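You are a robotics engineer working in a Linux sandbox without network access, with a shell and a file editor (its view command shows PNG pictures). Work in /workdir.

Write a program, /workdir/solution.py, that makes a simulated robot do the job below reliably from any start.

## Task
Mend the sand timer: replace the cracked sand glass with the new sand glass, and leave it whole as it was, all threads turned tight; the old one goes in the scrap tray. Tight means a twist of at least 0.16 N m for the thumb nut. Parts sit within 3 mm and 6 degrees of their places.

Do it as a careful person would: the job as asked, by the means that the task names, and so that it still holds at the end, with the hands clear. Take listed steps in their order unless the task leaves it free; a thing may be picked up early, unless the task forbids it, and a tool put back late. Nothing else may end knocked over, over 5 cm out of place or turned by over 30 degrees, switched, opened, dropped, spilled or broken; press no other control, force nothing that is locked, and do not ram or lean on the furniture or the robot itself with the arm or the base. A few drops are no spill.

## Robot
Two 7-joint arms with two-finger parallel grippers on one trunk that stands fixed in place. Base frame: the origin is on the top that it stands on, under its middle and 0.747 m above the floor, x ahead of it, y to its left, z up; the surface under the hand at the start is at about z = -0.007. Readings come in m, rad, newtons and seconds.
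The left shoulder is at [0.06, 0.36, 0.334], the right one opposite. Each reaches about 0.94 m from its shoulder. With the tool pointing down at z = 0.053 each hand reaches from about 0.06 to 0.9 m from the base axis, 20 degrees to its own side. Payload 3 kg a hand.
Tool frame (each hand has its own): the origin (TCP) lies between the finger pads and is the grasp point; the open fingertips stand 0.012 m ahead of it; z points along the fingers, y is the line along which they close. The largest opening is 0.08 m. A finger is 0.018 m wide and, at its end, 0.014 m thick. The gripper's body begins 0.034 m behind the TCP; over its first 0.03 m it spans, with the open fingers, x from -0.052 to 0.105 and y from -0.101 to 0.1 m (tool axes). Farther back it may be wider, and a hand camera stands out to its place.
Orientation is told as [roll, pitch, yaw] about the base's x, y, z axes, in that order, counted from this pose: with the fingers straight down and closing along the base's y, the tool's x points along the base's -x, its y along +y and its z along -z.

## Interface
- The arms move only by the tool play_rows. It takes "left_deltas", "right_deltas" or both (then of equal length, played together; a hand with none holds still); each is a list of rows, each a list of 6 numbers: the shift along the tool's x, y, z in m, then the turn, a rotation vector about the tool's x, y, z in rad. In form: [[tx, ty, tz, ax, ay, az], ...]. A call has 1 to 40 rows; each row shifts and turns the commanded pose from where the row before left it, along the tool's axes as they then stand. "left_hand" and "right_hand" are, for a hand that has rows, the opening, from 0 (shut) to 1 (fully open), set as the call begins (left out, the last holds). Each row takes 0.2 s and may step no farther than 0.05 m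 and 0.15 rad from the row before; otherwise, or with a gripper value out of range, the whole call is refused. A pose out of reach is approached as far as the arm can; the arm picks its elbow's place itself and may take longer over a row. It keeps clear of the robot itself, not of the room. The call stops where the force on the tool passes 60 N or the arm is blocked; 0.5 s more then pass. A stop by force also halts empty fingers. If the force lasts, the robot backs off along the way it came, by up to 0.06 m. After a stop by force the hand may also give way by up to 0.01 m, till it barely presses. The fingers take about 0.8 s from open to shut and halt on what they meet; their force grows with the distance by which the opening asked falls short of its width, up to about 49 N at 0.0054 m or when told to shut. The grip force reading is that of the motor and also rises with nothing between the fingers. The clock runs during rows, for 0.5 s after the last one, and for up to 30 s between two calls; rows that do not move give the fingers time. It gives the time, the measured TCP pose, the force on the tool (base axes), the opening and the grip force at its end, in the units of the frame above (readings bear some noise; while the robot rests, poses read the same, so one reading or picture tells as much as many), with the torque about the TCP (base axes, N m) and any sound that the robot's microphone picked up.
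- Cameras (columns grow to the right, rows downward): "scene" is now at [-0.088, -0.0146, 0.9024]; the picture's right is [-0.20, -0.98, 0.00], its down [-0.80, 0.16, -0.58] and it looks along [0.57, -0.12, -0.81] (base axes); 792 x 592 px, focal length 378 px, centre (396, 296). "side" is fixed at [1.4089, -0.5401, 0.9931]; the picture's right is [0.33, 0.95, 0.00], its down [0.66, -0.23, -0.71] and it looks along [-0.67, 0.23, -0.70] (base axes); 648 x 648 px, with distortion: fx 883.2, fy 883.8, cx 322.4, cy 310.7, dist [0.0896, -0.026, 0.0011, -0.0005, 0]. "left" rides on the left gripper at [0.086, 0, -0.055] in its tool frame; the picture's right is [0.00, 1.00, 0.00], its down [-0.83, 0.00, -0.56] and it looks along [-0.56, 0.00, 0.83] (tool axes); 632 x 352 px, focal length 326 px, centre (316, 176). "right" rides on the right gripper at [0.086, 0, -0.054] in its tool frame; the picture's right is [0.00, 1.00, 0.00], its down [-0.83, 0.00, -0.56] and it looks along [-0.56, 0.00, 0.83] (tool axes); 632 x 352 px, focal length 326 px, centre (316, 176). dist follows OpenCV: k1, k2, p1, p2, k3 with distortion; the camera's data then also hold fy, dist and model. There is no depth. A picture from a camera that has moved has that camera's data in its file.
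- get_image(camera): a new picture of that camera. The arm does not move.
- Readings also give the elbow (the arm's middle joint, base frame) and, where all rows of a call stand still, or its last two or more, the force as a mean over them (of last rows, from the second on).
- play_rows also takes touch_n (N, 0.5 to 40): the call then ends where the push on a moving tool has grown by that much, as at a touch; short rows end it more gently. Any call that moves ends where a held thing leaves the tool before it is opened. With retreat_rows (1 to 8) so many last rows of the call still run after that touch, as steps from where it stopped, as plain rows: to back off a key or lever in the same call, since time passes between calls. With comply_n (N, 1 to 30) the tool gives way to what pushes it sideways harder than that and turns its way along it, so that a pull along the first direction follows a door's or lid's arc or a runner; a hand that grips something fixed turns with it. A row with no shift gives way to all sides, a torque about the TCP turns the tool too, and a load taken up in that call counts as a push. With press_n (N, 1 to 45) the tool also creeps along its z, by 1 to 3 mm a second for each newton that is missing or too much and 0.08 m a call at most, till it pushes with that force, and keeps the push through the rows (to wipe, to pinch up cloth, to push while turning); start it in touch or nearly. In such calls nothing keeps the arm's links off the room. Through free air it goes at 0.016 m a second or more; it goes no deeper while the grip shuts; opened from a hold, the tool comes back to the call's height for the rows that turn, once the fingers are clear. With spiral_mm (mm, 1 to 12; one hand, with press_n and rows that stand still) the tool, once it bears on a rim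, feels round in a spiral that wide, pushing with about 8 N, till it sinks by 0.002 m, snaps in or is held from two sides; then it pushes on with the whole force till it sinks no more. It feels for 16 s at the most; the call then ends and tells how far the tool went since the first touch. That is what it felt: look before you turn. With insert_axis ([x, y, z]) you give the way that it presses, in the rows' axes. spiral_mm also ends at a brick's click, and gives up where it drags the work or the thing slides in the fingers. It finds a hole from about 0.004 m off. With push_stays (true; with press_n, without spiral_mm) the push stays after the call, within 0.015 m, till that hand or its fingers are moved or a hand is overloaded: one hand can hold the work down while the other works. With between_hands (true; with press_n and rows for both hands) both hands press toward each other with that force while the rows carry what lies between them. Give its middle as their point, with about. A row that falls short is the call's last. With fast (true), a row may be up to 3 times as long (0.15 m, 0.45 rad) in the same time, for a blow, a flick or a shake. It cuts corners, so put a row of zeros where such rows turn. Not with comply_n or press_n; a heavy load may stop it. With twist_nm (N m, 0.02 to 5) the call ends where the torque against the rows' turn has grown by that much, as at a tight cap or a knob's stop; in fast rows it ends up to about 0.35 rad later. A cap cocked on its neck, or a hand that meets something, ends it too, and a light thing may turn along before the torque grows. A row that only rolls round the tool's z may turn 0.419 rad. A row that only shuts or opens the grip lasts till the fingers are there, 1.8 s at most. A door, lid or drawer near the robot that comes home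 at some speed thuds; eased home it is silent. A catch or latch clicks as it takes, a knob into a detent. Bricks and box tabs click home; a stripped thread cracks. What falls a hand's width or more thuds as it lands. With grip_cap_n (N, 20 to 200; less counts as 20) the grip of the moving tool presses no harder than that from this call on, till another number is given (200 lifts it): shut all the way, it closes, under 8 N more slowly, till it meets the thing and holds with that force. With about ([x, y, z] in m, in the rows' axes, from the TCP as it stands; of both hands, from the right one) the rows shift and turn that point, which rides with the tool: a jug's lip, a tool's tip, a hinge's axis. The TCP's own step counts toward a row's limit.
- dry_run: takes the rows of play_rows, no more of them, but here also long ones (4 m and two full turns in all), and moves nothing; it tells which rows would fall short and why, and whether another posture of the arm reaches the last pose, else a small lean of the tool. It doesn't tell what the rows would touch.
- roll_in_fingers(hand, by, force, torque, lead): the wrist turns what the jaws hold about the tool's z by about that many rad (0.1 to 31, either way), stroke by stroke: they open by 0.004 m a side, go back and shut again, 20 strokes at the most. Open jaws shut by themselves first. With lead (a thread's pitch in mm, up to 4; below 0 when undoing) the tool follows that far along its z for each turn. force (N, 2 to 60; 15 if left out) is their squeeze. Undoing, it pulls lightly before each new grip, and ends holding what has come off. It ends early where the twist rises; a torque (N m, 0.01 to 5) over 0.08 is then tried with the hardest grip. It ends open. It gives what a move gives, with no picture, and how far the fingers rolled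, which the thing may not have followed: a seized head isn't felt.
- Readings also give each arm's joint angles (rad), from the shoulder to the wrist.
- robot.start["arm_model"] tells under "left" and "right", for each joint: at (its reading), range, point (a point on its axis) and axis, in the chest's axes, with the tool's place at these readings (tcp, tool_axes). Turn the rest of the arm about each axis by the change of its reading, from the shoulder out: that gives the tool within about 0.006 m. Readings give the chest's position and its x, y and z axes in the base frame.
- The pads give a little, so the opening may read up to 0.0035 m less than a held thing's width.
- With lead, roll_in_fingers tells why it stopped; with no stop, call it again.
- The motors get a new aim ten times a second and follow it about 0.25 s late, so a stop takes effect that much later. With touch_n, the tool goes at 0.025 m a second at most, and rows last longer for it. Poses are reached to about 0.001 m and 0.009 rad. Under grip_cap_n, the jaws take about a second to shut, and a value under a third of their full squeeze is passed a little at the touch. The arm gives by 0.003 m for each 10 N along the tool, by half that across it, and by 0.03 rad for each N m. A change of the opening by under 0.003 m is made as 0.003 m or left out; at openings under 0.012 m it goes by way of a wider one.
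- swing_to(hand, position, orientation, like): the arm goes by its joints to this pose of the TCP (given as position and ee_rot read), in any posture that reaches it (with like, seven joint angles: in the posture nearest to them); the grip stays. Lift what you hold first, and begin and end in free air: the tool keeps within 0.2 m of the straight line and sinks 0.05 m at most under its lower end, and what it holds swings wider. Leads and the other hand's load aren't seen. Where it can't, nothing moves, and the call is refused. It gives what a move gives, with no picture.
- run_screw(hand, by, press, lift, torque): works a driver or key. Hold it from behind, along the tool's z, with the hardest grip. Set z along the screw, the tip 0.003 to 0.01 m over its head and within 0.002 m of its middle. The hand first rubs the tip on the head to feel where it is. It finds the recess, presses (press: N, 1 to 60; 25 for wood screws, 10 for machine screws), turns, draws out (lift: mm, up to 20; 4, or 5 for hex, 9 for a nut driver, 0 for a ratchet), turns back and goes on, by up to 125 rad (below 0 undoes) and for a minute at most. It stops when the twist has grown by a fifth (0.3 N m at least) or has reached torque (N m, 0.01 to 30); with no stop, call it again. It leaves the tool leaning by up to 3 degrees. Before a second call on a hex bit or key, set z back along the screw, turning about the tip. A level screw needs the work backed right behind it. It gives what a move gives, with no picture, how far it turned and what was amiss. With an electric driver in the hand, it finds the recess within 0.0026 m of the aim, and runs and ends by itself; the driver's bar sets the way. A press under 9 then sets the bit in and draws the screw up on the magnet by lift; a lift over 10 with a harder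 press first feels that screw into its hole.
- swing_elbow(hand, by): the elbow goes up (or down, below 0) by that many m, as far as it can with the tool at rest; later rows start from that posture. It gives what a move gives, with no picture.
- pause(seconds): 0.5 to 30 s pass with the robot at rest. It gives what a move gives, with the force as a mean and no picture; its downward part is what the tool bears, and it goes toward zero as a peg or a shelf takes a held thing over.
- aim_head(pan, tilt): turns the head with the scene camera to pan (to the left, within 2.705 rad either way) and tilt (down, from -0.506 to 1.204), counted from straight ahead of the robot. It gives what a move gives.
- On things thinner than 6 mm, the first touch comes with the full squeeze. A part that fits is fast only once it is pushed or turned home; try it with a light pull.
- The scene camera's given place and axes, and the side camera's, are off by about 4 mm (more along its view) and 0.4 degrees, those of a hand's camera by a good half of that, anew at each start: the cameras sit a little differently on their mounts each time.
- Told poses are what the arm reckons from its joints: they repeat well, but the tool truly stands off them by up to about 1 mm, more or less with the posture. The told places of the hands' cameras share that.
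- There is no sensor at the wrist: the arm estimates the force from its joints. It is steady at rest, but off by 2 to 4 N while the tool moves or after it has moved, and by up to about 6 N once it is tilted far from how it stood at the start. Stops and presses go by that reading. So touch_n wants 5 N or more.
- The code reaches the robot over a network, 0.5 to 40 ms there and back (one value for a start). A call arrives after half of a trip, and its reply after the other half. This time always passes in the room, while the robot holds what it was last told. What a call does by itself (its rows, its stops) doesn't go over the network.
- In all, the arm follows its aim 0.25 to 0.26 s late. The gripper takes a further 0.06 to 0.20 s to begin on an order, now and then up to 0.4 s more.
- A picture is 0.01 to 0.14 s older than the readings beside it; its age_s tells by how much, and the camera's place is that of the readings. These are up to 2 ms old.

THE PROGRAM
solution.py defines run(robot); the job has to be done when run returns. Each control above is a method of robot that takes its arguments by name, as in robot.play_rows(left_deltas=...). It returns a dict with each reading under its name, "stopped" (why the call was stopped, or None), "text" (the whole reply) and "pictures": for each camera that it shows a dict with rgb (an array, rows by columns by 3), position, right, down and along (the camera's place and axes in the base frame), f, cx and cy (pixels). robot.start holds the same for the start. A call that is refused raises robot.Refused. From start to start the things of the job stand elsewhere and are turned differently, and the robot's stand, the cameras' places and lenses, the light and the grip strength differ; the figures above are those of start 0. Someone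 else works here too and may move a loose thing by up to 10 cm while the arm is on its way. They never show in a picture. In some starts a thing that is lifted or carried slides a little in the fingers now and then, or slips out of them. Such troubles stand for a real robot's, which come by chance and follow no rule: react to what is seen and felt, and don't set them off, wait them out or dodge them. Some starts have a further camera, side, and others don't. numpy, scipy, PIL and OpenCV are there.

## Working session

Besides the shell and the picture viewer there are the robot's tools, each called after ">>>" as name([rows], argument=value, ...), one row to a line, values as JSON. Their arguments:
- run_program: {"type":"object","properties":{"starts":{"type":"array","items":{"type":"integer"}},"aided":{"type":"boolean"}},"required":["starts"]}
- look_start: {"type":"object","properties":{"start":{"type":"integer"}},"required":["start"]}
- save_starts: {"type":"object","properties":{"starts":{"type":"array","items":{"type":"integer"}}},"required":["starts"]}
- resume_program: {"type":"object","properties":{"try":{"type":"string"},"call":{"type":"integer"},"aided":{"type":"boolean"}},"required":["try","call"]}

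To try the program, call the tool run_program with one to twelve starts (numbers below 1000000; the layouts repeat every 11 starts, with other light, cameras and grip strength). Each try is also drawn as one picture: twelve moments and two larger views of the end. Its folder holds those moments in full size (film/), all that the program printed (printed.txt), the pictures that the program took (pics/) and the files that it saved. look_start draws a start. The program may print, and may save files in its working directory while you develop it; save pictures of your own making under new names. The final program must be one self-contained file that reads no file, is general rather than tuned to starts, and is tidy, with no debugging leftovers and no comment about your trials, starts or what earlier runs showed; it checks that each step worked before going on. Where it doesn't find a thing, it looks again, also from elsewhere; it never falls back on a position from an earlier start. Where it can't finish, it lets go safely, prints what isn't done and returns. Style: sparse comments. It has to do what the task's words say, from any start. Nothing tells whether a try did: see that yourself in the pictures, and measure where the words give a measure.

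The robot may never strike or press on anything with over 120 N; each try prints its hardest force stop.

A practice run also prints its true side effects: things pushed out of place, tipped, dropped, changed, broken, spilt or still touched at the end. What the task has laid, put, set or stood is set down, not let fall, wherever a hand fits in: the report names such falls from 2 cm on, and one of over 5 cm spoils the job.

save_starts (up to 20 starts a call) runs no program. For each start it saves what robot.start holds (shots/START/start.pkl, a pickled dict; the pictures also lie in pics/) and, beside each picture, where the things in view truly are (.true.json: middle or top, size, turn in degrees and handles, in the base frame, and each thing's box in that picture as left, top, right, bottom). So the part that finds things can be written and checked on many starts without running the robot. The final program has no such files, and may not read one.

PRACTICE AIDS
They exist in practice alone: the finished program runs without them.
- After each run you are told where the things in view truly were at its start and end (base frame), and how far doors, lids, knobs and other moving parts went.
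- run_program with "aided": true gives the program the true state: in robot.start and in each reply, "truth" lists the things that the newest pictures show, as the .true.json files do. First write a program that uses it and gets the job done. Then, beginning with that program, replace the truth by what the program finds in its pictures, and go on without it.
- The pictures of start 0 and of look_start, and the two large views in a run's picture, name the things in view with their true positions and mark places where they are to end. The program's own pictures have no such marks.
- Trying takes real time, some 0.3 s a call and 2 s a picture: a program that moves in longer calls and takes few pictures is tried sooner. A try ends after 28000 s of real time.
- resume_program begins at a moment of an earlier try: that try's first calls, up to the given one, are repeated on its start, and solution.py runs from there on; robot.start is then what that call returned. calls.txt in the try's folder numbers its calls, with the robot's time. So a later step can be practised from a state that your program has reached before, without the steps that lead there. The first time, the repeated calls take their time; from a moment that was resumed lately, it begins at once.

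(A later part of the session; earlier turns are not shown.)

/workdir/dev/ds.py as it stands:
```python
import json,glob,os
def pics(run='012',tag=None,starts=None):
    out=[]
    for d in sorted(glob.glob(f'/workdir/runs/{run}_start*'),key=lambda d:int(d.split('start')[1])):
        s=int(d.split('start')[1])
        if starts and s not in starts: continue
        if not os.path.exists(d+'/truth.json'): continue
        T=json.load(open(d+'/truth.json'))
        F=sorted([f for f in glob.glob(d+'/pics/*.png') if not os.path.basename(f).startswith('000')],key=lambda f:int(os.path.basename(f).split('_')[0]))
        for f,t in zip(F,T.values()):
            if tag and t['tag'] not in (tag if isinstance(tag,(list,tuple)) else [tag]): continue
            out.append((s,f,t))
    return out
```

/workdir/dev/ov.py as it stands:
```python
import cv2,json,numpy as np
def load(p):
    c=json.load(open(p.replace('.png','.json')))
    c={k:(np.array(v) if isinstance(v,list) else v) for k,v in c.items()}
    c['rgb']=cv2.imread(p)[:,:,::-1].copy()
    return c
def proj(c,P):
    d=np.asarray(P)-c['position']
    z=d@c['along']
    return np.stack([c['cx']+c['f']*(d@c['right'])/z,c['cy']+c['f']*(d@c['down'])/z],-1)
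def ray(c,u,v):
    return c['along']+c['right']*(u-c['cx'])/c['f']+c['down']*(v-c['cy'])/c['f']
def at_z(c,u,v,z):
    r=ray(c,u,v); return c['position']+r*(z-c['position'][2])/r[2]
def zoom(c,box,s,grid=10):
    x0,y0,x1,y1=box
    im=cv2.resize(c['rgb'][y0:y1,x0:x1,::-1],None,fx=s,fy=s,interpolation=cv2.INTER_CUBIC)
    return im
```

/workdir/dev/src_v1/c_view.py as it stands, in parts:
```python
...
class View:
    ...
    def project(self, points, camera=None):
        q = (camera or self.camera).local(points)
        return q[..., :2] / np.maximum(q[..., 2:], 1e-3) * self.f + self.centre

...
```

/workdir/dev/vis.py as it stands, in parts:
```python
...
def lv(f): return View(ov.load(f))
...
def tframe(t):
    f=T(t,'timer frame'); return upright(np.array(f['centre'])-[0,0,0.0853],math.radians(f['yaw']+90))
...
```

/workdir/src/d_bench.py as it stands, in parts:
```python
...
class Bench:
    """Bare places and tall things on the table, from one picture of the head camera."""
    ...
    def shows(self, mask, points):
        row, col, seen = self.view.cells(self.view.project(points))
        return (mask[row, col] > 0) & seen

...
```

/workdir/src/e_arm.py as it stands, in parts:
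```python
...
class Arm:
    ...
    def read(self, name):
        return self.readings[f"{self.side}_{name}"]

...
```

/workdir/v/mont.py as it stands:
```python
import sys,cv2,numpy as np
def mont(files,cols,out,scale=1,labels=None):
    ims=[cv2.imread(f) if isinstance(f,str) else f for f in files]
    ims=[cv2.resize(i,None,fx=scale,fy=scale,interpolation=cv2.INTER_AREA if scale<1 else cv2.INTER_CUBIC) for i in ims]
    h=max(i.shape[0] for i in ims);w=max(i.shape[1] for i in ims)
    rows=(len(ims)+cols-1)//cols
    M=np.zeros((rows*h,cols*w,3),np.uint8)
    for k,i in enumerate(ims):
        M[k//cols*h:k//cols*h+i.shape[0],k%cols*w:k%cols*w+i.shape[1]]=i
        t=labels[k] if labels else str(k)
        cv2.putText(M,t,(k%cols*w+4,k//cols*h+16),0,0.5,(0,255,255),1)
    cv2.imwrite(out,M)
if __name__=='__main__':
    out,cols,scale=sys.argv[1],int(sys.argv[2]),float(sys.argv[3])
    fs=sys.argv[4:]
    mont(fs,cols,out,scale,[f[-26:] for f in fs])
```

```bash
cd /workdir && sed -n 760,782p runs/020_start0/log.txt | grep -v "^ *~" | cut -c1-260; python - <<'EOF'
import json
P=json.load(open('/workdir/runs/020_start0/pics.json'))
for p in P:
    if 345<p['n']<470:
        c=[t for t in p['truth'] if 'cup' in t['name']]
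        if c and p['name']=='get_image': print(p['n'],c[0]['centre'],c[0]['tilt'],c[0]['yaw'],end='; ')
EOF
cat > v/pic.py <<'EOF'
import json,glob
def pic(run,n):
    P=[p for p in json.load(open(f'/workdir/runs/{run}/pics.json')) if p['name']=='get_image']
    F=sorted((f for f in glob.glob(f'/workdir/runs/{run}/pics/*.png') if not f.split('/')[-1].startswith('000_')),key=lambda f:int(f.split('/')[-1].split('_')[0]))
    assert len(P)==len(F),(len(P),len(F))
    i=min(range(len(P)),key=lambda i:abs(P[i]['n']-n)); return F[i],P[i]
if __name__=='__main__':
    import sys; from mont import mont
    ns=list(map(int,sys.argv[3:])); mont([pic(sys.argv[1],n)[0] for n in ns],int(sys.argv[2]),'/tmp/m.png',1,[str(pic(sys.argv[1],n)[1]['n']) for n in ns])
EOF
python v/pic.py 020_start0 2 360 371
```

```text
 = lower [270.0,240.0,3.3]y90.0 -> 0.0037 
 . 365 t543 r 1 [0.0,0.0,0.0] 0.00 _hand=0.7125 > p [270.7,240.1,7.0] [0.1,0.0,90.1] F [-0.9,-0.2,-0.6] q [1.21,0.78,0.02] o57.5 g0
 = set_down [270.0,240.0,-6.7]y-150.1 0.004 -> True 
 . 366 t544 r 4 [0.0,0.1,-50.0] 0.00 > p [271.1,240.4,57.3] [0.1,0.0,90.2] F [0.7,1.7,-0.4] q [1.20,0.67,0.03] o57.5 g0
> take cracked glass
 . 367 t545 r 1 [0.0,0.0,0.0] 0.00 _hand=0.55 > p [271.1,240.4,57.1] [0.1,0.0,90.2] F [0.7,1.7,-0.3] q [1.20,0.67,0.03] o46.8 g23
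 . 368 t546 r 2 [0.0,0.0,-4.8] 0.00 > p [270.9,240.2,61.4] [0.1,0.0,90.2] F [0.7,1.7,-0.6] q [1.20,0.66,0.04] o46.8 g23
 . 369 t551 r 22 [428.7,-412.0,-140.0] 0.79 > p [498.4,-277.2,201.4] [-0.1,-0.1,45.0] F [-0.4,0.0,-0.5] q [0.55,-0.10,-0.36] o46.8 g23
 . 370 swing_to right [0.20,-0.09,-0.02,2.56,-0.00,0.67,-0.60]
 . 371 get_image right timer[498,-278,78]y105 new s[351,7,59]y42 cork [498,-278,193]y-165t1 top p[699,-601,6]y-15 thumb[750,-240,3]y166 thumb[500,0,3]y56 thumb[550,-50,3]y166 crack[498,-278,81]y105
 = recognise view0 timer -> True s0.51 [498.3,-277.7,-6.7]y74.9
 . 372 t556 r 12 [0.0,0.1,0.0] 1.57 > p [498.4,-277.8,200.8] [-0.2,-0.1,-45.0] F [0.2,1.2,-0.6] q [0.12,-0.09,0.07] o46.8 g23
 . 373 get_image right timer[498,-278,78]y105 new s[351,7,59]y42 cork [498,-278,192]y106t1 top p[699,-601,6]y-15 thumb[750,-240,3]y166 thumb[500,0,3]y56 thumb[550,-50,3]y166 crack[498,-278,81]y105
 = pinpoint timer station -> (view0 view0) [498.2,-277.9,-6.7]y75.0 ERR[0.2,0.1,0.6]y-0.0 t0
 . 374 t557 r 4 [-0.1,-0.2,40.0] 0.00 > p [498.3,-277.8,161.2] [-0.2,-0.1,-44.9] F [-0.1,0.5,-0.2] q [0.11,0.01,0.07] o46.8 g22
346 [0.498, -0.278, 0.138] 0 105.0; 348 [0.498, -0.278, 0.138] 0 105.0; 359 [0.27, 0.24, 0.043] 0 -120.0; 371 [0.498, -0.278, 0.193] 1 -165.0; 373 [0.498, -0.278, 0.192] 1 106.0; 383 [0.496, -0.279, 0.193] 0 -164.0; 385 [0.496, -0.278, 0.193] 0 106.0; 397 [0.498, -0.279, 0.193] 0 -163.0; 399 [0.497, -0.278, 0.193] 0 107.0; 409 [0.496, -0.279, 0.138] 0 107.0; 411 [0.496, -0.279, 0.138] 0 107.0; 422 [0.496, -0.279, 0.14] 14 108.0; 424 [0.496, -0.279, 0.14] 14 108.0; 435 [0.446, -0.306, 0.013] 140 -8.0; 437 [0.446, -0.306, 0.013] 140 -8.0; 439 [0.446, -0.306, 0.013] 140 -8.0; 
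```

View /tmp/m.png

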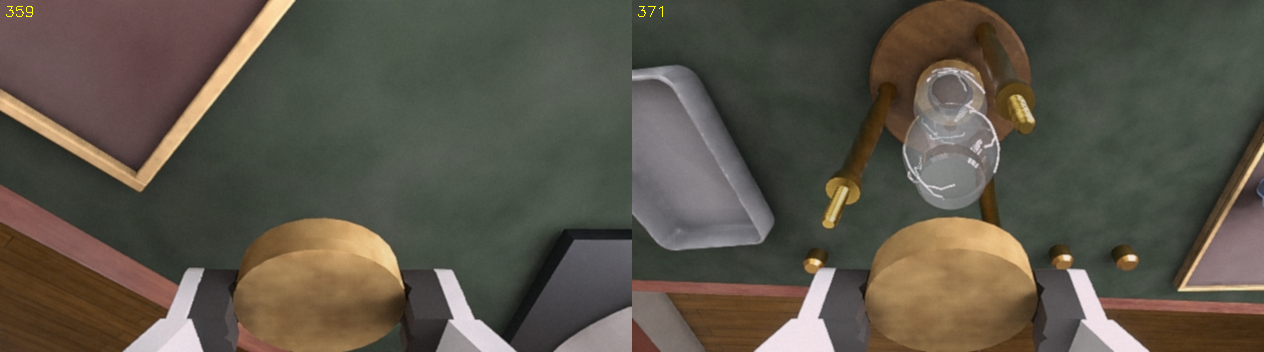

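```bash
cd /workdir && sed -i 's/\[a-f\]_/[a-z]_/' dev/vis.py && cat > /tmp/a.py <<'EOF'
exec(open('/workdir/dev/vis.py').read())
from pic import pic
ims=[]
for s in (2,3,7,0):
    f,p=pic(f'020_start{s}',0); v=lv(f); fr=tframe(p); b=Bench(v,fr.p)
    X,Y=np.meshgrid(np.arange(0.9,-0.05,-0.003),np.arange(0.8,-0.8,-0.003),indexing='ij'); G=np.stack([X,Y,0*X+fr.p[2]],-1)
    uv=v.project(G).astype(np.float32)
    im=cv2.remap(v.rgb[:,:,::-1],uv[...,0],uv[...,1],cv2.INTER_LINEAR).copy()
    m=np.uint8(b.shows(b.top,G)); cv2.drawContours(im,cv2.findContours(m,cv2.RETR_LIST,1)[0],-1,(0,255,255),1)
    for r in (0.38,0.74):
        for y in (-.36,): cv2.circle(im,(int((0.8-y)/0.003),int((0.9-0.06)/0.003)),int(r/0.003),(0,0,255),1)
    ims.append(im)
mont(ims,2,'/tmp/m.png')
EOF
python /tmp/a.py
```

```text
(no output)
```

View /tmp/m.png

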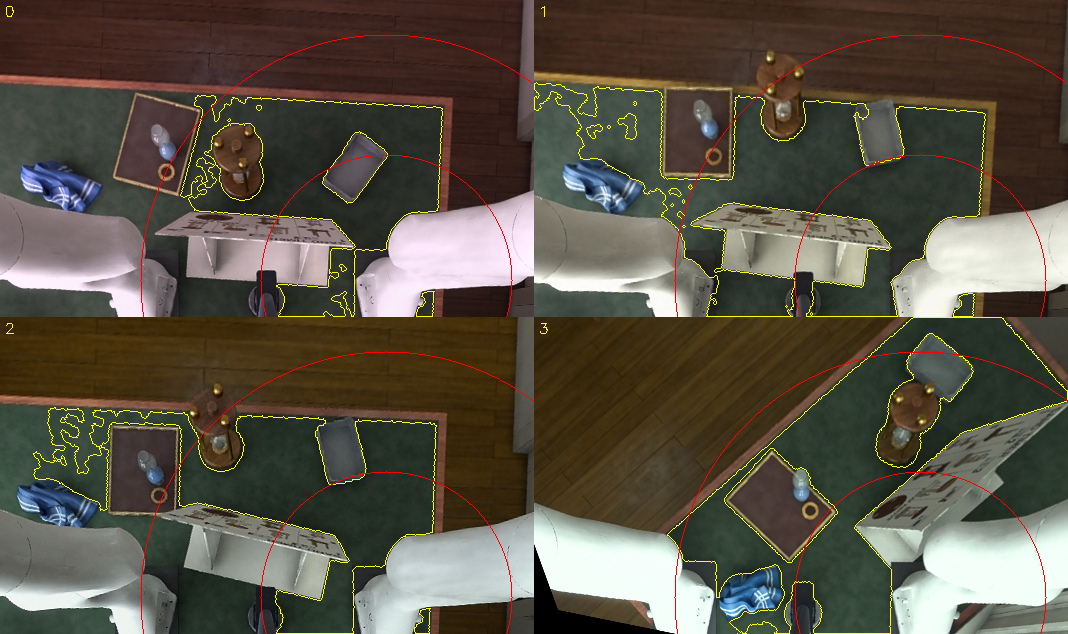

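```bash
cd /workdir && ls . src dev v runs | head -120 && wc -l src/*.py && cat mk.sh && cat src/a_head.py src/b_shapes.py src/c_view.py
```

```text
.:
__pycache__
dev
mk.sh
pics
runs
shots
solution.py
src
start0
v

dev:
cal1.py
cal2.py
cal3.py
cal4.py
ds.py
e1.py
e10.py
e2.py
e3.py
e4.py
e5.py
e6.py
e7.py
e8.py
e9.py
g_nuts_single.py
ik.py
lib0.py
lib1.py
m_tight1.py
m_truthfall.py
mounts.pkl
ov.py
src_v1
tail.py
vis.py

runs:
002_start3
003_start3
004_start3
005_start0
005_start3
005_start6
006_start3
007_start3
008_start3
009_start3
010_start0
010_start3
010_start6
011_start1
011_start2
011_start3
011_start6
012_start0
012_start1
012_start10
012_start14
012_start18
012_start2
012_start4
012_start5
012_start6
012_start7
012_start8
012_start9
013_start0
013_start3
014_start0
014_start3
015_start0
015_start1
015_start2
015_start4
015_start5
015_start6
015_start8
015_start9
016_start3
017_start1
017_start2
017_start4
017_start5
017_start8
018_start0
018_start4
018_start5
019_start5
020_start0
020_start1
020_start2
020_start3
020_start7

src:
a_head.py
b_shapes.py
c_view.py
d_bench.py
e_arm.py
f_job.py
g_nuts.py
i_main.py

v:
a.png
b.png
c.png
l.sh
lg.sh
log.py
mont.py
pic.py
   27 src/a_head.py
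  106 src/b_shapes.py
  201 src/c_view.py
   90 src/d_bench.py
  193 src/e_arm.py
  378 src/f_job.py
  212 src/g_nuts.py
   61 src/i_main.py
 1268 total
#!/bin/bash
cd /workdir; cat src/[a-z]_*.py "$@" > solution.py; python -m py_compile solution.py && wc -l solution.py
"""Replace the cracked glass of a sand timer with the new one and screw the timer together again."""
import math
from collections import namedtuple

import cv2
import numpy as np
from scipy import ndimage
from scipy.optimize import least_squares
from scipy.spatial import cKDTree
from scipy.spatial.transform import Rotation

TURN = 2 * math.pi
UP = np.array([0.0, 0.0, 1.0])


def turn_z(angle):
    return Rotation.from_rotvec([0, 0, angle]).as_matrix()


def unit(v):
    return v / (np.linalg.norm(v, axis=-1, keepdims=True) + 1e-12)


def wrap(angle, period=TURN):
    return (angle + period / 2) % period - period / 2


# ---------------------------------------------------------------- shapes

# A turned solid: its profile runs from the foot up as (radius, height); one point alone is a ring.
# A profile of (x, y, z) points is a wire.
Solid = namedtuple("Solid", "profile at opaque drawn")


def solid(profile_mm, at=(0, 0, 0), opaque=True):
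    return Solid(np.array(profile_mm, float) / 1000, np.array(at, float), opaque, True)


def blind(solids):
    """The same solids as things that only hide others."""
    return [s._replace(drawn=False) for s in solids]


def moved(solids, by):
    return [s._replace(at=s.at + by) for s in solids]


POSTS = [0.045 * np.array([math.cos(k * TURN / 3), math.sin(k * TURN / 3), 0]) for k in range(3)]
SEAT_Z, CUP_Z, PLATE_Z, NUT_Z, STUD_Z = 0.030, 0.139, 0.151, 0.161, 0.171
NUT_H, CUP_H, PLATE_H, GLASS_H = 0.020, 0.011, 0.026, 0.116

NUT = [solid([(0, 0), (11.5, 0), (11.5, 16), (8, 20), (0, 20)])]
CUP = [solid([(0, 0), (24.2, 0), (24.2, 11), (0, 11)])]
DISC = [solid([(0, 0), (55.8, 0), (57.8, 2), (57.8, 8), (55.8, 10), (0, 10)]),
        solid([(12.9, 10), (12.9, 24.7), (11.6, 26), (0, 26)])]
HOLES = [solid([(3.6, 10)], p, False) for p in POSTS]
PLATE = DISC + HOLES
STUDS = [solid([(2.6, 151), (2.6, 171), (0, 171)], p) for p in POSTS]
BASE = [solid([(0, 16), (58, 16), (58, 28), (56, 30), (0, 30)]),
        solid([(24, 30), (24, 37), (16.2, 37)])]
FRAME = BASE + STUDS + [solid([(6.8, 30), (6.8, 34), (5.1, 38), (5.1, 143), (6.8, 147), (6.8, 151), (0, 151)], p)
                        for p in POSTS]
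BULB = [(14.8, 10), (17.5, 14), (21.6, 19), (23, 24), (23.2, 29), (22.9, 34), (20.9, 40), (16.4, 47), (7.9, 54),
        (3.3, 58)]
GLASS = [solid([(14.8, 2)] + BULB + [(r, 116 - z) for r, z in BULB[-2::-1]] + [(14.8, 114), (13, 116), (0, 116)],
               opaque=False)]
SAND = [solid([(22.3, 31)], opaque=False)] + blind([solid([(13.5, 1), (13.5, 10), (17, 15), (20.5, 21), (22, 32)])])
TRAY = [solid([(math.copysign(43, math.cos(a)) + 12 * math.cos(a), math.copysign(73, math.sin(a)) + 12 * math.sin(a), 30)
               for a in np.radians([q + d for q in range(0, 360, 90) for d in (1, 45, 89)] + [1])], opaque=False)]


def outline(solids, eye, step):
    """Points and tangents of the creases and silhouettes that are seen from eye, and whose they are."""
    points, tangents, owner = [], [], []

    def add_line(start, end, name):
        count = max(1, int(np.linalg.norm(np.cross(end - start, unit(eye - start))) / step))
        points.append(start + np.outer((np.arange(count) + 0.5) / count, end - start))
        tangents.append(np.tile(unit(end - start), (count, 1)))
        owner.append(np.full(count, name))

    for index, s in enumerate(solids):
        if not s.drawn:
            continue
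        if s.profile.shape[1] == 3:
            for start, end in zip(s.profile[:-1], s.profile[1:]):
                add_line(s.at + start, s.at + end, index * 100)
            continue
        r, z = s.profile.T
        e = eye - s.at
        rho, phi = math.hypot(e[0], e[1]) + 1e-9, math.atan2(e[1], e[0])
        normal = unit(np.c_[np.diff(z), -np.diff(r)])
        level = normal[:, 1] * (e[2] - z[:-1]) - normal[:, 0] * r[:-1]
        for k in np.flatnonzero(r > 0):
            a = np.linspace(-math.pi, math.pi, max(12, int(TURN * r[k] / step)), endpoint=False)
            front = [normal[j, 0] * rho * np.cos(a) + level[j] > 0 for j in (k - 1, k) if 0 <= j < len(normal)]
            if len(front) == 2 and normal[k - 1] @ normal[k] > 0.85:
                a = a[front[0] != front[1]]
            elif front and s.opaque:
                a = a[front[0] | front[-1]]
            c, n = np.cos(a + phi), np.sin(a + phi)
            points.append(s.at + np.c_[r[k] * c, r[k] * n, np.full(len(a), z[k])])
            tangents.append(np.c_[-n, c, 0 * a])
            owner.append(np.full(len(a), index * 100 + k))
        for j in np.flatnonzero(np.abs(level) < np.abs(normal[:, 0]) * rho):
            half = math.acos(-level[j] / (normal[j, 0] * rho))
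            for a in (phi - half, phi + half):
                add_line(*(s.at + np.c_[r[j:j + 2] * math.cos(a), r[j:j + 2] * math.sin(a), z[j:j + 2]]), index * 100 + 50 + j)
    points, tangents, owner = (np.concatenate(v) for v in (points, tangents, owner))
    seen = ~hidden(points, solids, eye)
    return points[seen], tangents[seen], owner[seen]


def hidden(points, solids, eye):
    """Which points lie behind the opaque solids, each taken as a stack of slightly smaller drums."""
    ray = eye - points
    ray[np.abs(ray[:, 2]) < 1e-9, 2] = 1e-9
    flat = (ray[:, :2] ** 2).sum(1) + 1e-12
    out = np.zeros(len(points), bool)
    for s in solids:
        if not s.opaque:
            continue
        q = points - s.at
        nearest = -(q[:, :2] * ray[:, :2]).sum(1) / flat
        for (r0, z0), (r1, z1) in zip(s.profile[:-1], s.profile[1:]):
            if z1 - z0 > 0.001:
                t0, t1 = (z0 + 3e-4 - q[:, 2]) / ray[:, 2], (z1 - 3e-4 - q[:, 2]) / ray[:, 2]
                low, high = np.maximum(np.minimum(t0, t1), 0), np.minimum(np.maximum(t0, t1), 1)
                at = q[:, :2] + ray[:, :2] * np.clip(nearest, low, high)[:, None]
                out |= (low < high) & (np.hypot(*at.T) < min(r0, r1) - 3e-4)
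    return out


# ---------------------------------------------------------------- seeing

class Pose(namedtuple("Pose", "p R")):
    def apply(self, points):
        return points @ self.R.T + self.p

    def local(self, points):
        return (points - self.p) @ self.R

    def __matmul__(self, other):
        return Pose(self.apply(other.p), self.R @ other.R)

    def inverse(self):
        return Pose(self.local(np.zeros(3)), self.R.T)

    def nudged(self, d):
        """Shifted in the outer axes and turned about its own."""
        return Pose(self.p + d[:3], self.R @ Rotation.from_rotvec(d[3:]).as_matrix())

    @property
    def yaw(self):
        return math.atan2(self.R[1, 0], self.R[0, 0])

    @property
    def tilt(self):
        return math.acos(np.clip(self.R[2, 2], -1, 1))


def upright(p, yaw=0.0):
    return Pose(np.array(p, float), turn_z(yaw))


class View:
    """A picture, its camera and its edges."""
    BINS = 8

    def __init__(self, picture):
        self.rgb = picture["rgb"]
        self.f, self.centre = picture["f"], np.array([picture["cx"], picture["cy"]]) - 0.5
        if picture.get("dist") is not None:
            lens = np.array([[self.f, 0, picture["cx"]], [0, picture.get("fy", self.f), picture["cy"]], [0, 0, 1]])
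            plain = lens.copy()
            plain[1, 1] = self.f
            self.rgb = cv2.undistort(self.rgb, lens, np.array(picture["dist"], float), None, plain)
        axes = Rotation.from_matrix(np.array([picture[k] for k in ("right", "down", "along")], float).T)
        self.camera = Pose(np.array(picture["position"], float), axes.as_matrix())
        self.covered = np.zeros(self.rgb.shape[:2], np.uint8)
        self.tree = self.gaps = self.hand = None

    def project(self, points, camera=None):
        q = (camera or self.camera).local(points)
        return q[..., :2] / np.maximum(q[..., 2:], 1e-3) * self.f + self.centre

    def on_level(self, pixels, z):
        ray = np.concatenate([(pixels - self.centre) / self.f, np.ones(np.shape(pixels)[:-1] + (1,))], -1)
        ray = ray @ self.camera.R.T
        return self.camera.p + ray * (z - self.camera.p[2]) / np.minimum(ray[..., 2:], -1e-3)

    def cover(self, points):
        cv2.fillConvexPoly(self.covered, cv2.convexHull(np.int32(self.project(points).clip(-9999, 9999))), 1)

    def cells(self, pixels):
        """Rows and columns of pixels, and whether each is in open view."""
        height, width = self.covered.shape
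        col, row = np.moveaxis(np.rint(pixels).astype(int), -1, 0)
        inside = (col > 1) & (col < width - 2) & (row > 1) & (row < height - 2)
        row, col = row.clip(0, height - 1), col.clip(0, width - 1)
        return row, col, inside & (self.covered[row, col] == 0)

    def find_edges(self):
        if self.tree is not None:
            return
        image = cv2.GaussianBlur(np.log(self.rgb.astype(np.float32) + 60), (0, 0), 0.9)
        gx, gy = (cv2.Scharr(image, cv2.CV_32F, *d) / 32 for d in ((1, 0), (0, 1)))
        xx, yy, xy = ((a * b).sum(2) for a, b in ((gx, gx), (gy, gy), (gx, gy)))
        power = np.sqrt(np.hypot(xx - yy, 2 * xy))
        row, col = np.nonzero(power > max(0.012, 3 * np.median(power)))
        angle = 0.5 * np.arctan2(2 * xy[row, col], (xx - yy)[row, col])
        normal = np.c_[np.cos(angle), np.sin(angle)]
        here = power[row, col]
        fore, aft = (ndimage.map_coordinates(power, [row + k * normal[:, 1], col + k * normal[:, 0]], order=1,
                                             mode="nearest") for k in (1, -1))
        peak = (here > fore) & (here >= aft)
        shift = 0.5 * (fore - aft)[peak] / (2 * here - fore - aft)[peak]
        self.edges = np.c_[col, row][peak] + normal[peak] * shift[:, None]
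        self.angles = angle[peak]
        self.tree = cKDTree(self.keys(self.edges, self.angles))

    @staticmethod
    def keys(pixels, angles):
        return np.c_[pixels, 2.5 * np.cos(2 * angles), 2.5 * np.sin(2 * angles)]

    def edge_gaps(self):
        """For each direction, the distance from every pixel to an edge that runs that way."""
        if self.gaps is None:
            self.find_edges()
            row, col, _ = self.cells(self.edges)
            self.gaps = np.empty((self.BINS,) + self.covered.shape, np.float32)
            for k in range(self.BINS):
                alike = np.abs(wrap(self.angles - k * math.pi / self.BINS, math.pi)) < 0.85 * math.pi / self.BINS
                blank = np.ones(self.covered.shape, np.uint8)
                blank[row[alike], col[alike]] = 0
                self.gaps[k] = cv2.distanceTransform(blank, cv2.DIST_L2, 3)
        return self.gaps

    def contour(self, solids, pose, spacing=2.0, camera=None):
        """The model's outline in its own axes, with each point's pixel and edge direction."""
        camera = camera or self.camera
        eye = pose.local(camera.p)
        step = spacing * np.linalg.norm(eye - solids[0].at) / self.f
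        points, tangents, owner = outline(solids, eye, step)
        pixels = self.project(pose.apply(points), camera)
        along = self.project(pose.apply(points + 1e-4 * tangents), camera) - pixels
        return points, pixels, np.arctan2(along[:, 0], -along[:, 1]), owner

    def match(self, solids, pose, camera=None):
        """Outline points in open view, their normals, the nearest like edges and the distances to them."""
        self.find_edges()
        points, pixels, angles, owner = self.contour(solids, pose, camera=camera)
        keep = self.cells(pixels)[2]
        gap, index = self.tree.query(self.keys(pixels[keep], angles[keep]))
        normals = np.c_[np.cos(angles), np.sin(angles)][keep]
        return points[keep], normals, self.edges[index.clip(0, len(self.edges) - 1)], gap, owner[keep]

    def score(self, solids, pose, part=None):
        """The share of the outline (of the first `part` solids) that lies on edges; 0 if too little is in view."""
        _, _, _, gap, owner = self.match(solids, pose)
        if part:
            gap = gap[owner < 100 * part]
        return float(np.exp(-(gap / 1.6) ** 4).mean()) if len(gap) >= 12 else 0.0

    def scan(self, solids, pose, shifts, slack):
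        """A quick score of the model at each of many shifts."""
        gaps = self.edge_gaps()
        points, _, angles, _ = self.contour(solids, pose, 3.0)
        pick = np.linspace(0, len(points) - 1, min(len(points), 160)).astype(int)
        bins = np.rint(angles[pick] / math.pi * self.BINS).astype(int) % self.BINS
        row, col, seen = self.cells(self.project(pose.apply(points[pick]) + shifts[:, None]))
        hits = np.exp(-(gaps[bins, row, col] / slack) ** 2) * seen
        return hits.sum(1) / np.maximum(seen.sum(1), 0.5 * len(pick))


def refine(views, solids, pose, spread, mount_spread=(0,) * 6):
    """Pull a pose, and optionally the camera's mount, onto the edges; spread is how far each may be off."""
    spread = np.r_[spread, mount_spread].astype(float)
    free = np.flatnonzero(spread)
    change = np.zeros(12)

    def placed(d):
        mount = upright([0, 0, 0]).nudged(d[6:])
        return pose.nudged(d[:6]), [v.camera @ mount for v in views]

    for reach in (3.0, 2.2, 1.6, 1.4):
        now, cameras = placed(change)
        pairs = []
        for view, camera in zip(views, cameras):
            points, normals, edges, gap, _ = view.match(solids, now, camera)
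            near = gap < reach + 0.5
            pairs.append((points[near], normals[near], edges[near]))

        def errors(x):
            change[free] = x * spread[free]
            now, cameras = placed(change)
            out = [((view.project(now.apply(points), camera) - edges) * normals).sum(1)
                   for view, camera, (points, normals, edges) in zip(views, cameras, pairs)]
            out = np.concatenate(out) / (reach / 3)
            return np.r_[np.sign(out) * np.sqrt(np.log1p(out ** 2)) * 0.6, x]

        change[free] = least_squares(errors, change[free] / spread[free], diff_step=None, max_nfev=12).x * spread[free]
    return placed(change)[0], upright([0, 0, 0]).nudged(change[6:])


def search(view, solids, centre, radius, turns=(np.eye(3),), rises=(0.0,), keep=4):
    """The likeliest poses of a model within radius of centre, best first, as (score, pose)."""
    top = UP * max(s.at[2] + s.profile[:, -1].max() for s in solids)
    distance = np.linalg.norm(view.camera.p - centre - top)
    step = min(2.5 * distance / view.f, max(radius / 3, 5e-4))
    across = max(1, math.ceil(2 * radius / (0.18 * distance)))
    half = math.ceil(radius / across / step)
    line = np.arange(-half, half + 1) * step
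    shifts = np.stack(np.meshgrid(line, line, rises, indexing="ij"), -1)
    tiles = ((np.arange(across) + 0.5) / across * 2 - 1) * radius
    found = []
    for x in tiles:
        for y in tiles:
            middle = centre + [x, y, 0]
            corners = middle + shifts[::half, ::half, 0].reshape(-1, 3) + top / 2
            if across > 1 and (math.hypot(x, y) > radius * (1 + 1 / across) or not view.cells(view.project(corners))[2].any()):
                continue
            for R in turns:
                scores = view.scan(solids, Pose(middle, R), shifts.reshape(-1, 3), 2.5)
                best = scores.argmax()
                found.append((scores[best] - 0.5 * np.median(scores), Pose(middle + shifts.reshape(-1, 3)[best], R)))
    found.sort(key=lambda item: -item[0])
    spread = [2 * step, 2 * step, 0.003, 0, 0, 0.15 if len(turns) > 1 else 0.03]
    poses = [refine([view], solids, pose, spread)[0] for _, pose in found[:keep]]
    return sorted(((view.score(solids, pose), pose) for pose in poses), key=lambda item: -item[0])


def yaws(period, step=0.26):
    return [turn_z(a) for a in np.linspace(0, period, math.ceil(period / step), endpoint=False)]
```

```bash
cd /workdir && cat src/d_bench.py src/e_arm.py
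```

```text
# ---------------------------------------------------------------- the bench

def ring(radius, z=0.0, count=24):
    a = np.linspace(0, TURN, count, endpoint=False)
    return np.c_[radius * np.cos(a), radius * np.sin(a), np.full(count, z)]


def disc(radius):
    return cv2.getStructuringElement(cv2.MORPH_ELLIPSE, (2 * radius + 1, 2 * radius + 1))


class Thing:
    """Something on the bench; its pose is that of its foot. Parts have a grip height, a width and a seat."""

    def __init__(self, name, solids, radius, height, sure, period=None, grip=0.0, width=0.0, play=0.0):
        self.name, self.solids, self.radius, self.height = name, solids, radius, height
        self.sure, self.period = sure, period
        self.grip, self.width, self.opening = grip, width, width + 2 * play
        self.pose = self.seat = None
        self.fallen = False

    @property
    def turns(self):
        return yaws(self.period) if self.period else [np.eye(3)]

    def hull(self, pad=0.0):
        return np.r_[ring(self.radius + pad, -pad), ring(self.radius + pad, self.height + pad)]


class Bench:
    """Bare places and tall things on the table, from one picture of the head camera."""
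    CELL, CORNER, SIZE, TALLEST = 0.01, np.array([-0.2, -1.0]), (130, 200), 0.28

    def __init__(self, view, near):
        self.view, self.z = view, near[2]
        tone = np.log(cv2.GaussianBlur(view.rgb.astype(np.float32), (0, 0), 1.0) + 15)
        row, col, _ = view.cells(view.project(near + np.concatenate([ring(r, count=60) for r in (0.09, 0.13, 0.17)])))
        apart = np.linalg.norm(tone[row, col][:, None] - tone[row, col], axis=2)
        tone -= np.median(tone[row, col][apart[(apart < 0.2).sum(1).argmax()] < 0.3], axis=0)
        light = tone.mean(2)
        like = (np.linalg.norm(tone - light[..., None], axis=2) < 0.11) & (light > -0.5) & (light < 0.3)
        labels = ndimage.label(cv2.morphologyEx(np.uint8(like), cv2.MORPH_OPEN, disc(2)))[0]
        votes = np.bincount(labels[row, col], minlength=2)[1:]
        self.top = np.isin(labels, 1 + np.flatnonzero(votes >= min(5, votes.max())))
        self.pale = light > 0.45
        self.cells = np.stack(np.meshgrid(*map(np.arange, self.SIZE), [0], indexing="ij"), -1)[:, :, 0] * self.CELL
        self.cells += np.r_[self.CORNER, self.z]
        self.room = ndimage.distance_transform_edt(self.shows(self.top, self.cells)) * self.CELL
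        self.heights = np.zeros(self.SIZE)

    def shows(self, mask, points):
        row, col, seen = self.view.cells(self.view.project(points))
        return (mask[row, col] > 0) & seen

    def raise_unknown(self, known):
        """Whatever pale thing stands on the table and isn't known may be as tall as its picture allows."""
        table, pale = np.zeros(self.top.shape, np.uint8), np.uint8(self.pale)
        cv2.fillConvexPoly(table, cv2.convexHull(cv2.findNonZero(np.uint8(self.top))), 1)
        for thing in known:
            pixels = self.view.project(thing.pose.apply(thing.hull(0.008)))
            cv2.fillConvexPoly(pale, cv2.convexHull(np.int32(pixels)), 0)
        pale = cv2.morphologyEx(pale, cv2.MORPH_OPEN, disc(3))
        labels = ndimage.label(pale)[0]
        inside = np.bincount(labels[table > 0], minlength=2)[1:]
        tall = np.isin(labels, 1 + np.flatnonzero(inside > 200)) & (cv2.dilate(table, disc(30)) > 0)
        tall = cv2.morphologyEx(np.uint8(tall), cv2.MORPH_CLOSE, disc(7))
        for height in np.arange(0.01, self.TALLEST + 0.001, 0.01):
            self.heights[self.shows(tall, self.cells + UP * height)] = height
        self.heights = ndimage.maximum_filter(self.heights, footprint=disc(2))

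    def clearance(self, points, things):
        """How far the lowest of the points passes over whatever stands on the table."""
        i, j = np.rint((points[:, :2] - self.CORNER) / self.CELL).astype(int).clip(0, np.array(self.SIZE) - 1).T
        tops = np.where(self.heights[i, j] > 0, self.heights[i, j] + self.z, -1.0)
        for thing in things:
            rim = thing.pose.apply(thing.hull())
            middle = rim.mean(0)[:2]
            near = np.hypot(*(points[:, :2] - middle).T) < np.hypot(*(rim[:, :2] - middle).T).max() + 0.015
            tops[near] = np.maximum(tops[near], rim[:, 2].max())
        return float((points[:, 2] - tops).min())

    def spots(self, radius, things, near):
        """Bare places with that much room all round, nearest first."""
        free = self.room >= radius
        for thing in things:
            free &= np.linalg.norm((self.cells - thing.pose.p)[..., :2], axis=2) > radius + thing.radius
        places = self.cells[free]
        return places[np.argsort(np.linalg.norm(places - near, axis=1))]


# ---------------------------------------------------------------- moving

class Trouble(Exception):
    pass


class Dropped(Exception):
    pass


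def patch(xs, ys, z):
    return np.array([(x, y, z) for x in xs for y in ys])


class Arm:
    """One arm. Its hand's axes are z up and x the way its camera looks; twist is the wrist's turn from mid-range."""
    FLIP = np.array([-1.0, 1.0, -1.0])
    STILL = [0.0] * 6
    TWIST, TIP, SPAN = 0.75 * math.pi, 0.012, 0.08
    PALM = np.r_[patch(np.linspace(-0.035, 0.035, 4), np.linspace(-0.102, 0.102, 11), 0.034),
                 patch(np.linspace(-0.12, 0.052, 10), [-0.025, 0, 0.025], 0.034)]
    FOREARM = np.concatenate([patch([-d], np.linspace(-0.1, 0.1, 7), 0.14 + 0.7 * max(0, d - 0.13))
                              for d in np.arange(0.06, 0.34, 0.03)])

    def __init__(self, robot, readings, side):
        self.robot, self.readings, self.side = robot, readings, side
        self.sign = 1 if side == "left" else -1
        self.shoulder = np.array([0.06, 0.36 * self.sign])
        self.links = robot.start["arm_model"][side]
        self.chest = Pose(np.array(readings["chest position"], float), np.array(readings["chest axes"], float).T)
        self.mount = upright([0, 0, 0])
        self.calibrated = False
        self.load = self.held = None
        self.aim = self.pose

    def read(self, name):
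        return self.readings[f"{self.side}_{name}"]

    @property
    def pose(self):
        return Pose(np.array(self.read("position"), float), Rotation.from_euler("xyz", self.read("ee_rot")).as_matrix())

    def reach(self, p):
        return float(np.linalg.norm(p[:2] - self.shoulder))

    def bearing(self, p):
        return math.atan2(p[1] - self.shoulder[1], p[0] - self.shoulder[0])

    def around(self, reach, bearing, z):
        return np.r_[self.shoulder + reach * np.array([math.cos(bearing), math.sin(bearing)]), z]

    def twist(self, pose):
        return wrap(pose.yaw - self.bearing(pose.p) + self.sign * math.pi / 4)

    def twisted(self, p, twist):
        return upright(p, self.bearing(p) + twist - self.sign * math.pi / 4)

    def aside(self, pose):
        """A quarter turn of the wrist, if possible the way that draws the elbow toward the robot's middle."""
        return self.sign * math.copysign(math.pi / 2, 0.9 - self.sign * self.twist(pose))

    def underside(self, pose):
        """Points on the low side of the fingers, palm, forearm and load."""
        points = [pose.apply(patch([-0.01, 0.01], np.linspace(-0.045, 0.045, 5), -self.TIP)), pose.apply(self.PALM),
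                  upright(pose.p, self.bearing(pose.p)).apply(self.FOREARM)]
        if self.load:
            points.append((pose @ self.held).apply(self.load.hull()))
        return np.concatenate(points)

    def play(self, rows, **options):
        """Play rows given in the hand's axes; returns why they stopped, if they did."""
        for first in range(0, len(rows), 40):
            part = [(np.array(row, float) * np.r_[self.FLIP, self.FLIP]).tolist() for row in rows[first:first + 40]]
            reply = self.robot.play_rows(**{f"{self.side}_deltas": part}, **options)
            self.readings.update(reply)
            for row in rows[first:first + 40]:
                self.aim = self.aim @ upright([0, 0, 0]).nudged(row)
            if reply["stopped"]:
                self.aim = self.pose
            if self.load and (self.read("opening") < self.load.width - 0.007 or "left the tool" in str(reply["stopped"])):
                raise Dropped
            if reply["stopped"]:
                return reply["stopped"]
        return None

    def hand_at(self, joints):
        pose, links = self.chest, self.links
        for point, axis, angle in zip(np.array(links["point"]), np.array(links["axis"]), joints - links["at"]):
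            R = Rotation.from_rotvec(axis * angle).as_matrix()
            pose = pose @ Pose(point - R @ point, R)
        return pose @ Pose(np.array(links["tcp"]), np.array(links["tool_axes"]).T * self.FLIP)

    def square_elbow(self):
        """The elbow wanders sideways as the wrist turns; bring it back over the shoulder, with the hand at rest."""
        def errors(joints):
            off = self.aim.inverse() @ self.hand_at(joints)
            return np.r_[5 * off.p, Rotation.from_matrix(off.R).as_rotvec(), joints[2] - now[2] + np.clip(now[2], -0.4, 0.4)]

        for _ in range(4):
            now = np.array(self.read("joint angles"), float)
            if abs(now[2]) < 0.25:
                return
            try:
                self.readings.update(self.robot.swing_to(
                    hand=self.side, position=self.aim.p.tolist(), like=least_squares(errors, now).x.tolist(),
                    orientation=Rotation.from_matrix(self.aim.R).as_euler("xyz").tolist()))
            except self.robot.Refused:
                return

    def path(self, start, goal, count, heights=None):
        """Poses along an arc round the shoulder, which keeps the elbow from swinging out behind."""
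        ends = [np.r_[self.reach(pose.p), self.bearing(pose.p), pose.p[2], self.twist(pose),
                      Rotation.from_matrix(turn_z(-pose.yaw) @ pose.R).as_rotvec()] for pose in (start, goal)]
        way = np.linspace(*ends, count + 1)
        if heights is not None:
            way[1:-1, 2] = np.interp(np.linspace(0, 1, count + 1), np.linspace(0, 1, len(heights)), heights)[1:-1]
        return [self.twisted(self.around(*x[:3]), x[3]).nudged(np.r_[0, 0, 0, x[4:]]) for x in way]

    def glide(self, goal, step, heights=None):
        count = 1
        while True:
            poses = self.path(self.aim, goal, count, heights if count > 1 else None)
            steps = [a.inverse() @ b for a, b in zip(poses, poses[1:])]
            rows = np.array([np.r_[s.p, Rotation.from_matrix(s.R).as_rotvec()] for s in steps])
            excess = max(np.linalg.norm(rows[:, :3], axis=1).max() / step, np.linalg.norm(rows[:, 3:], axis=1).max() / 0.145)
            if excess <= 1 and (heights is None or count > 3):
                break
            count = max(count + 1, math.ceil(count * excess))
        stopped = self.play(list(rows) + [self.STILL])
        if stopped:
            raise Trouble(f"the {self.side} arm was stopped: {stopped}")

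    def move(self, goal, step=0.04, within=0.01):
        """Go through free air to a pose, and correct the place where that falls short."""
        off = goal.inverse() @ self.aim
        if np.linalg.norm(off.p) > 1e-4 or Rotation.from_matrix(off.R).magnitude() > 0.001:
            self.glide(goal, step)
        for _ in range(2):
            miss = goal.p - self.pose.p
            if np.linalg.norm(miss) > 0.015:
                self.aim = self.pose
                raise Trouble(f"the {self.side} arm doesn't reach {goal.p.round(2)}")
            if np.linalg.norm(miss) > within:
                self.shift(0.7 * miss)

    def rise_to(self, z, step=0.03):
        self.move(Pose(np.r_[self.aim.p[:2], z], self.aim.R), step)

    def shift(self, by, count=1, **options):
        """A step in the base's axes from where the arm was last sent."""
        return self.play([np.r_[by @ self.aim.R / count, 0, 0, 0]] * count + [self.STILL], **options)

    def roll(self, angle, by=np.zeros(3), about=np.zeros(3), rate=0.41, **options):
        """Turn about the hand's z through the point `about` of the hand, while going `by` in the base's axes."""
        count = max(1, math.ceil(abs(angle) / rate))
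        rows = [np.r_[by @ self.aim.R @ turn_z(angle * k / count) / count + about - turn_z(angle / count) @ about,
                      0, 0, angle / count] for k in range(count)]
        return self.play(rows + [self.STILL], **options)

    def wind(self, twist):
        self.roll(twist - self.twist(self.aim))

    def ease(self, **options):
        """Stop pushing on whatever holds the hand."""
        self.play([np.r_[(self.pose.p - self.aim.p) @ self.aim.R, 0, 0, 0]], **options)

    def lower(self, goal):
        """Feel straight down to a pose; returns how far short of it the hand was stopped."""
        for _ in range(5):
            before = self.pose.p[2]
            depth = before - goal.p[2]
            if depth < 0.0005 or not self.shift(-UP * depth, math.ceil(depth / 0.002), touch_n=5):
                break
            if before - self.pose.p[2] < 0.0006:
                break
        return self.pose.p[2] - goal.p[2]

    def jaws(self, opening):
        self.play([self.STILL], **{f"{self.side}_hand": float(np.clip(opening / self.SPAN, 0, 1))})
        return self.read("opening")

    def look(self):
        view = View(self.robot.get_image(camera=self.side)["pictures"][self.side])
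        view.camera = view.camera @ self.mount
        view.hand, half = self.pose, self.read("opening") / 2
        finger = np.r_[patch([-0.011, 0.011], [half - 0.001, half + 0.016], -0.014),
                       patch([-0.011, 0.011], [half - 0.001, half + 0.017], 0.002),
                       patch([-0.014, 0.014], [half + 0.002, half + 0.036], 0.034)]
        for side in (1, -1):
            view.cover(view.hand.apply(finger * [1, side, 1]))
        return view
```

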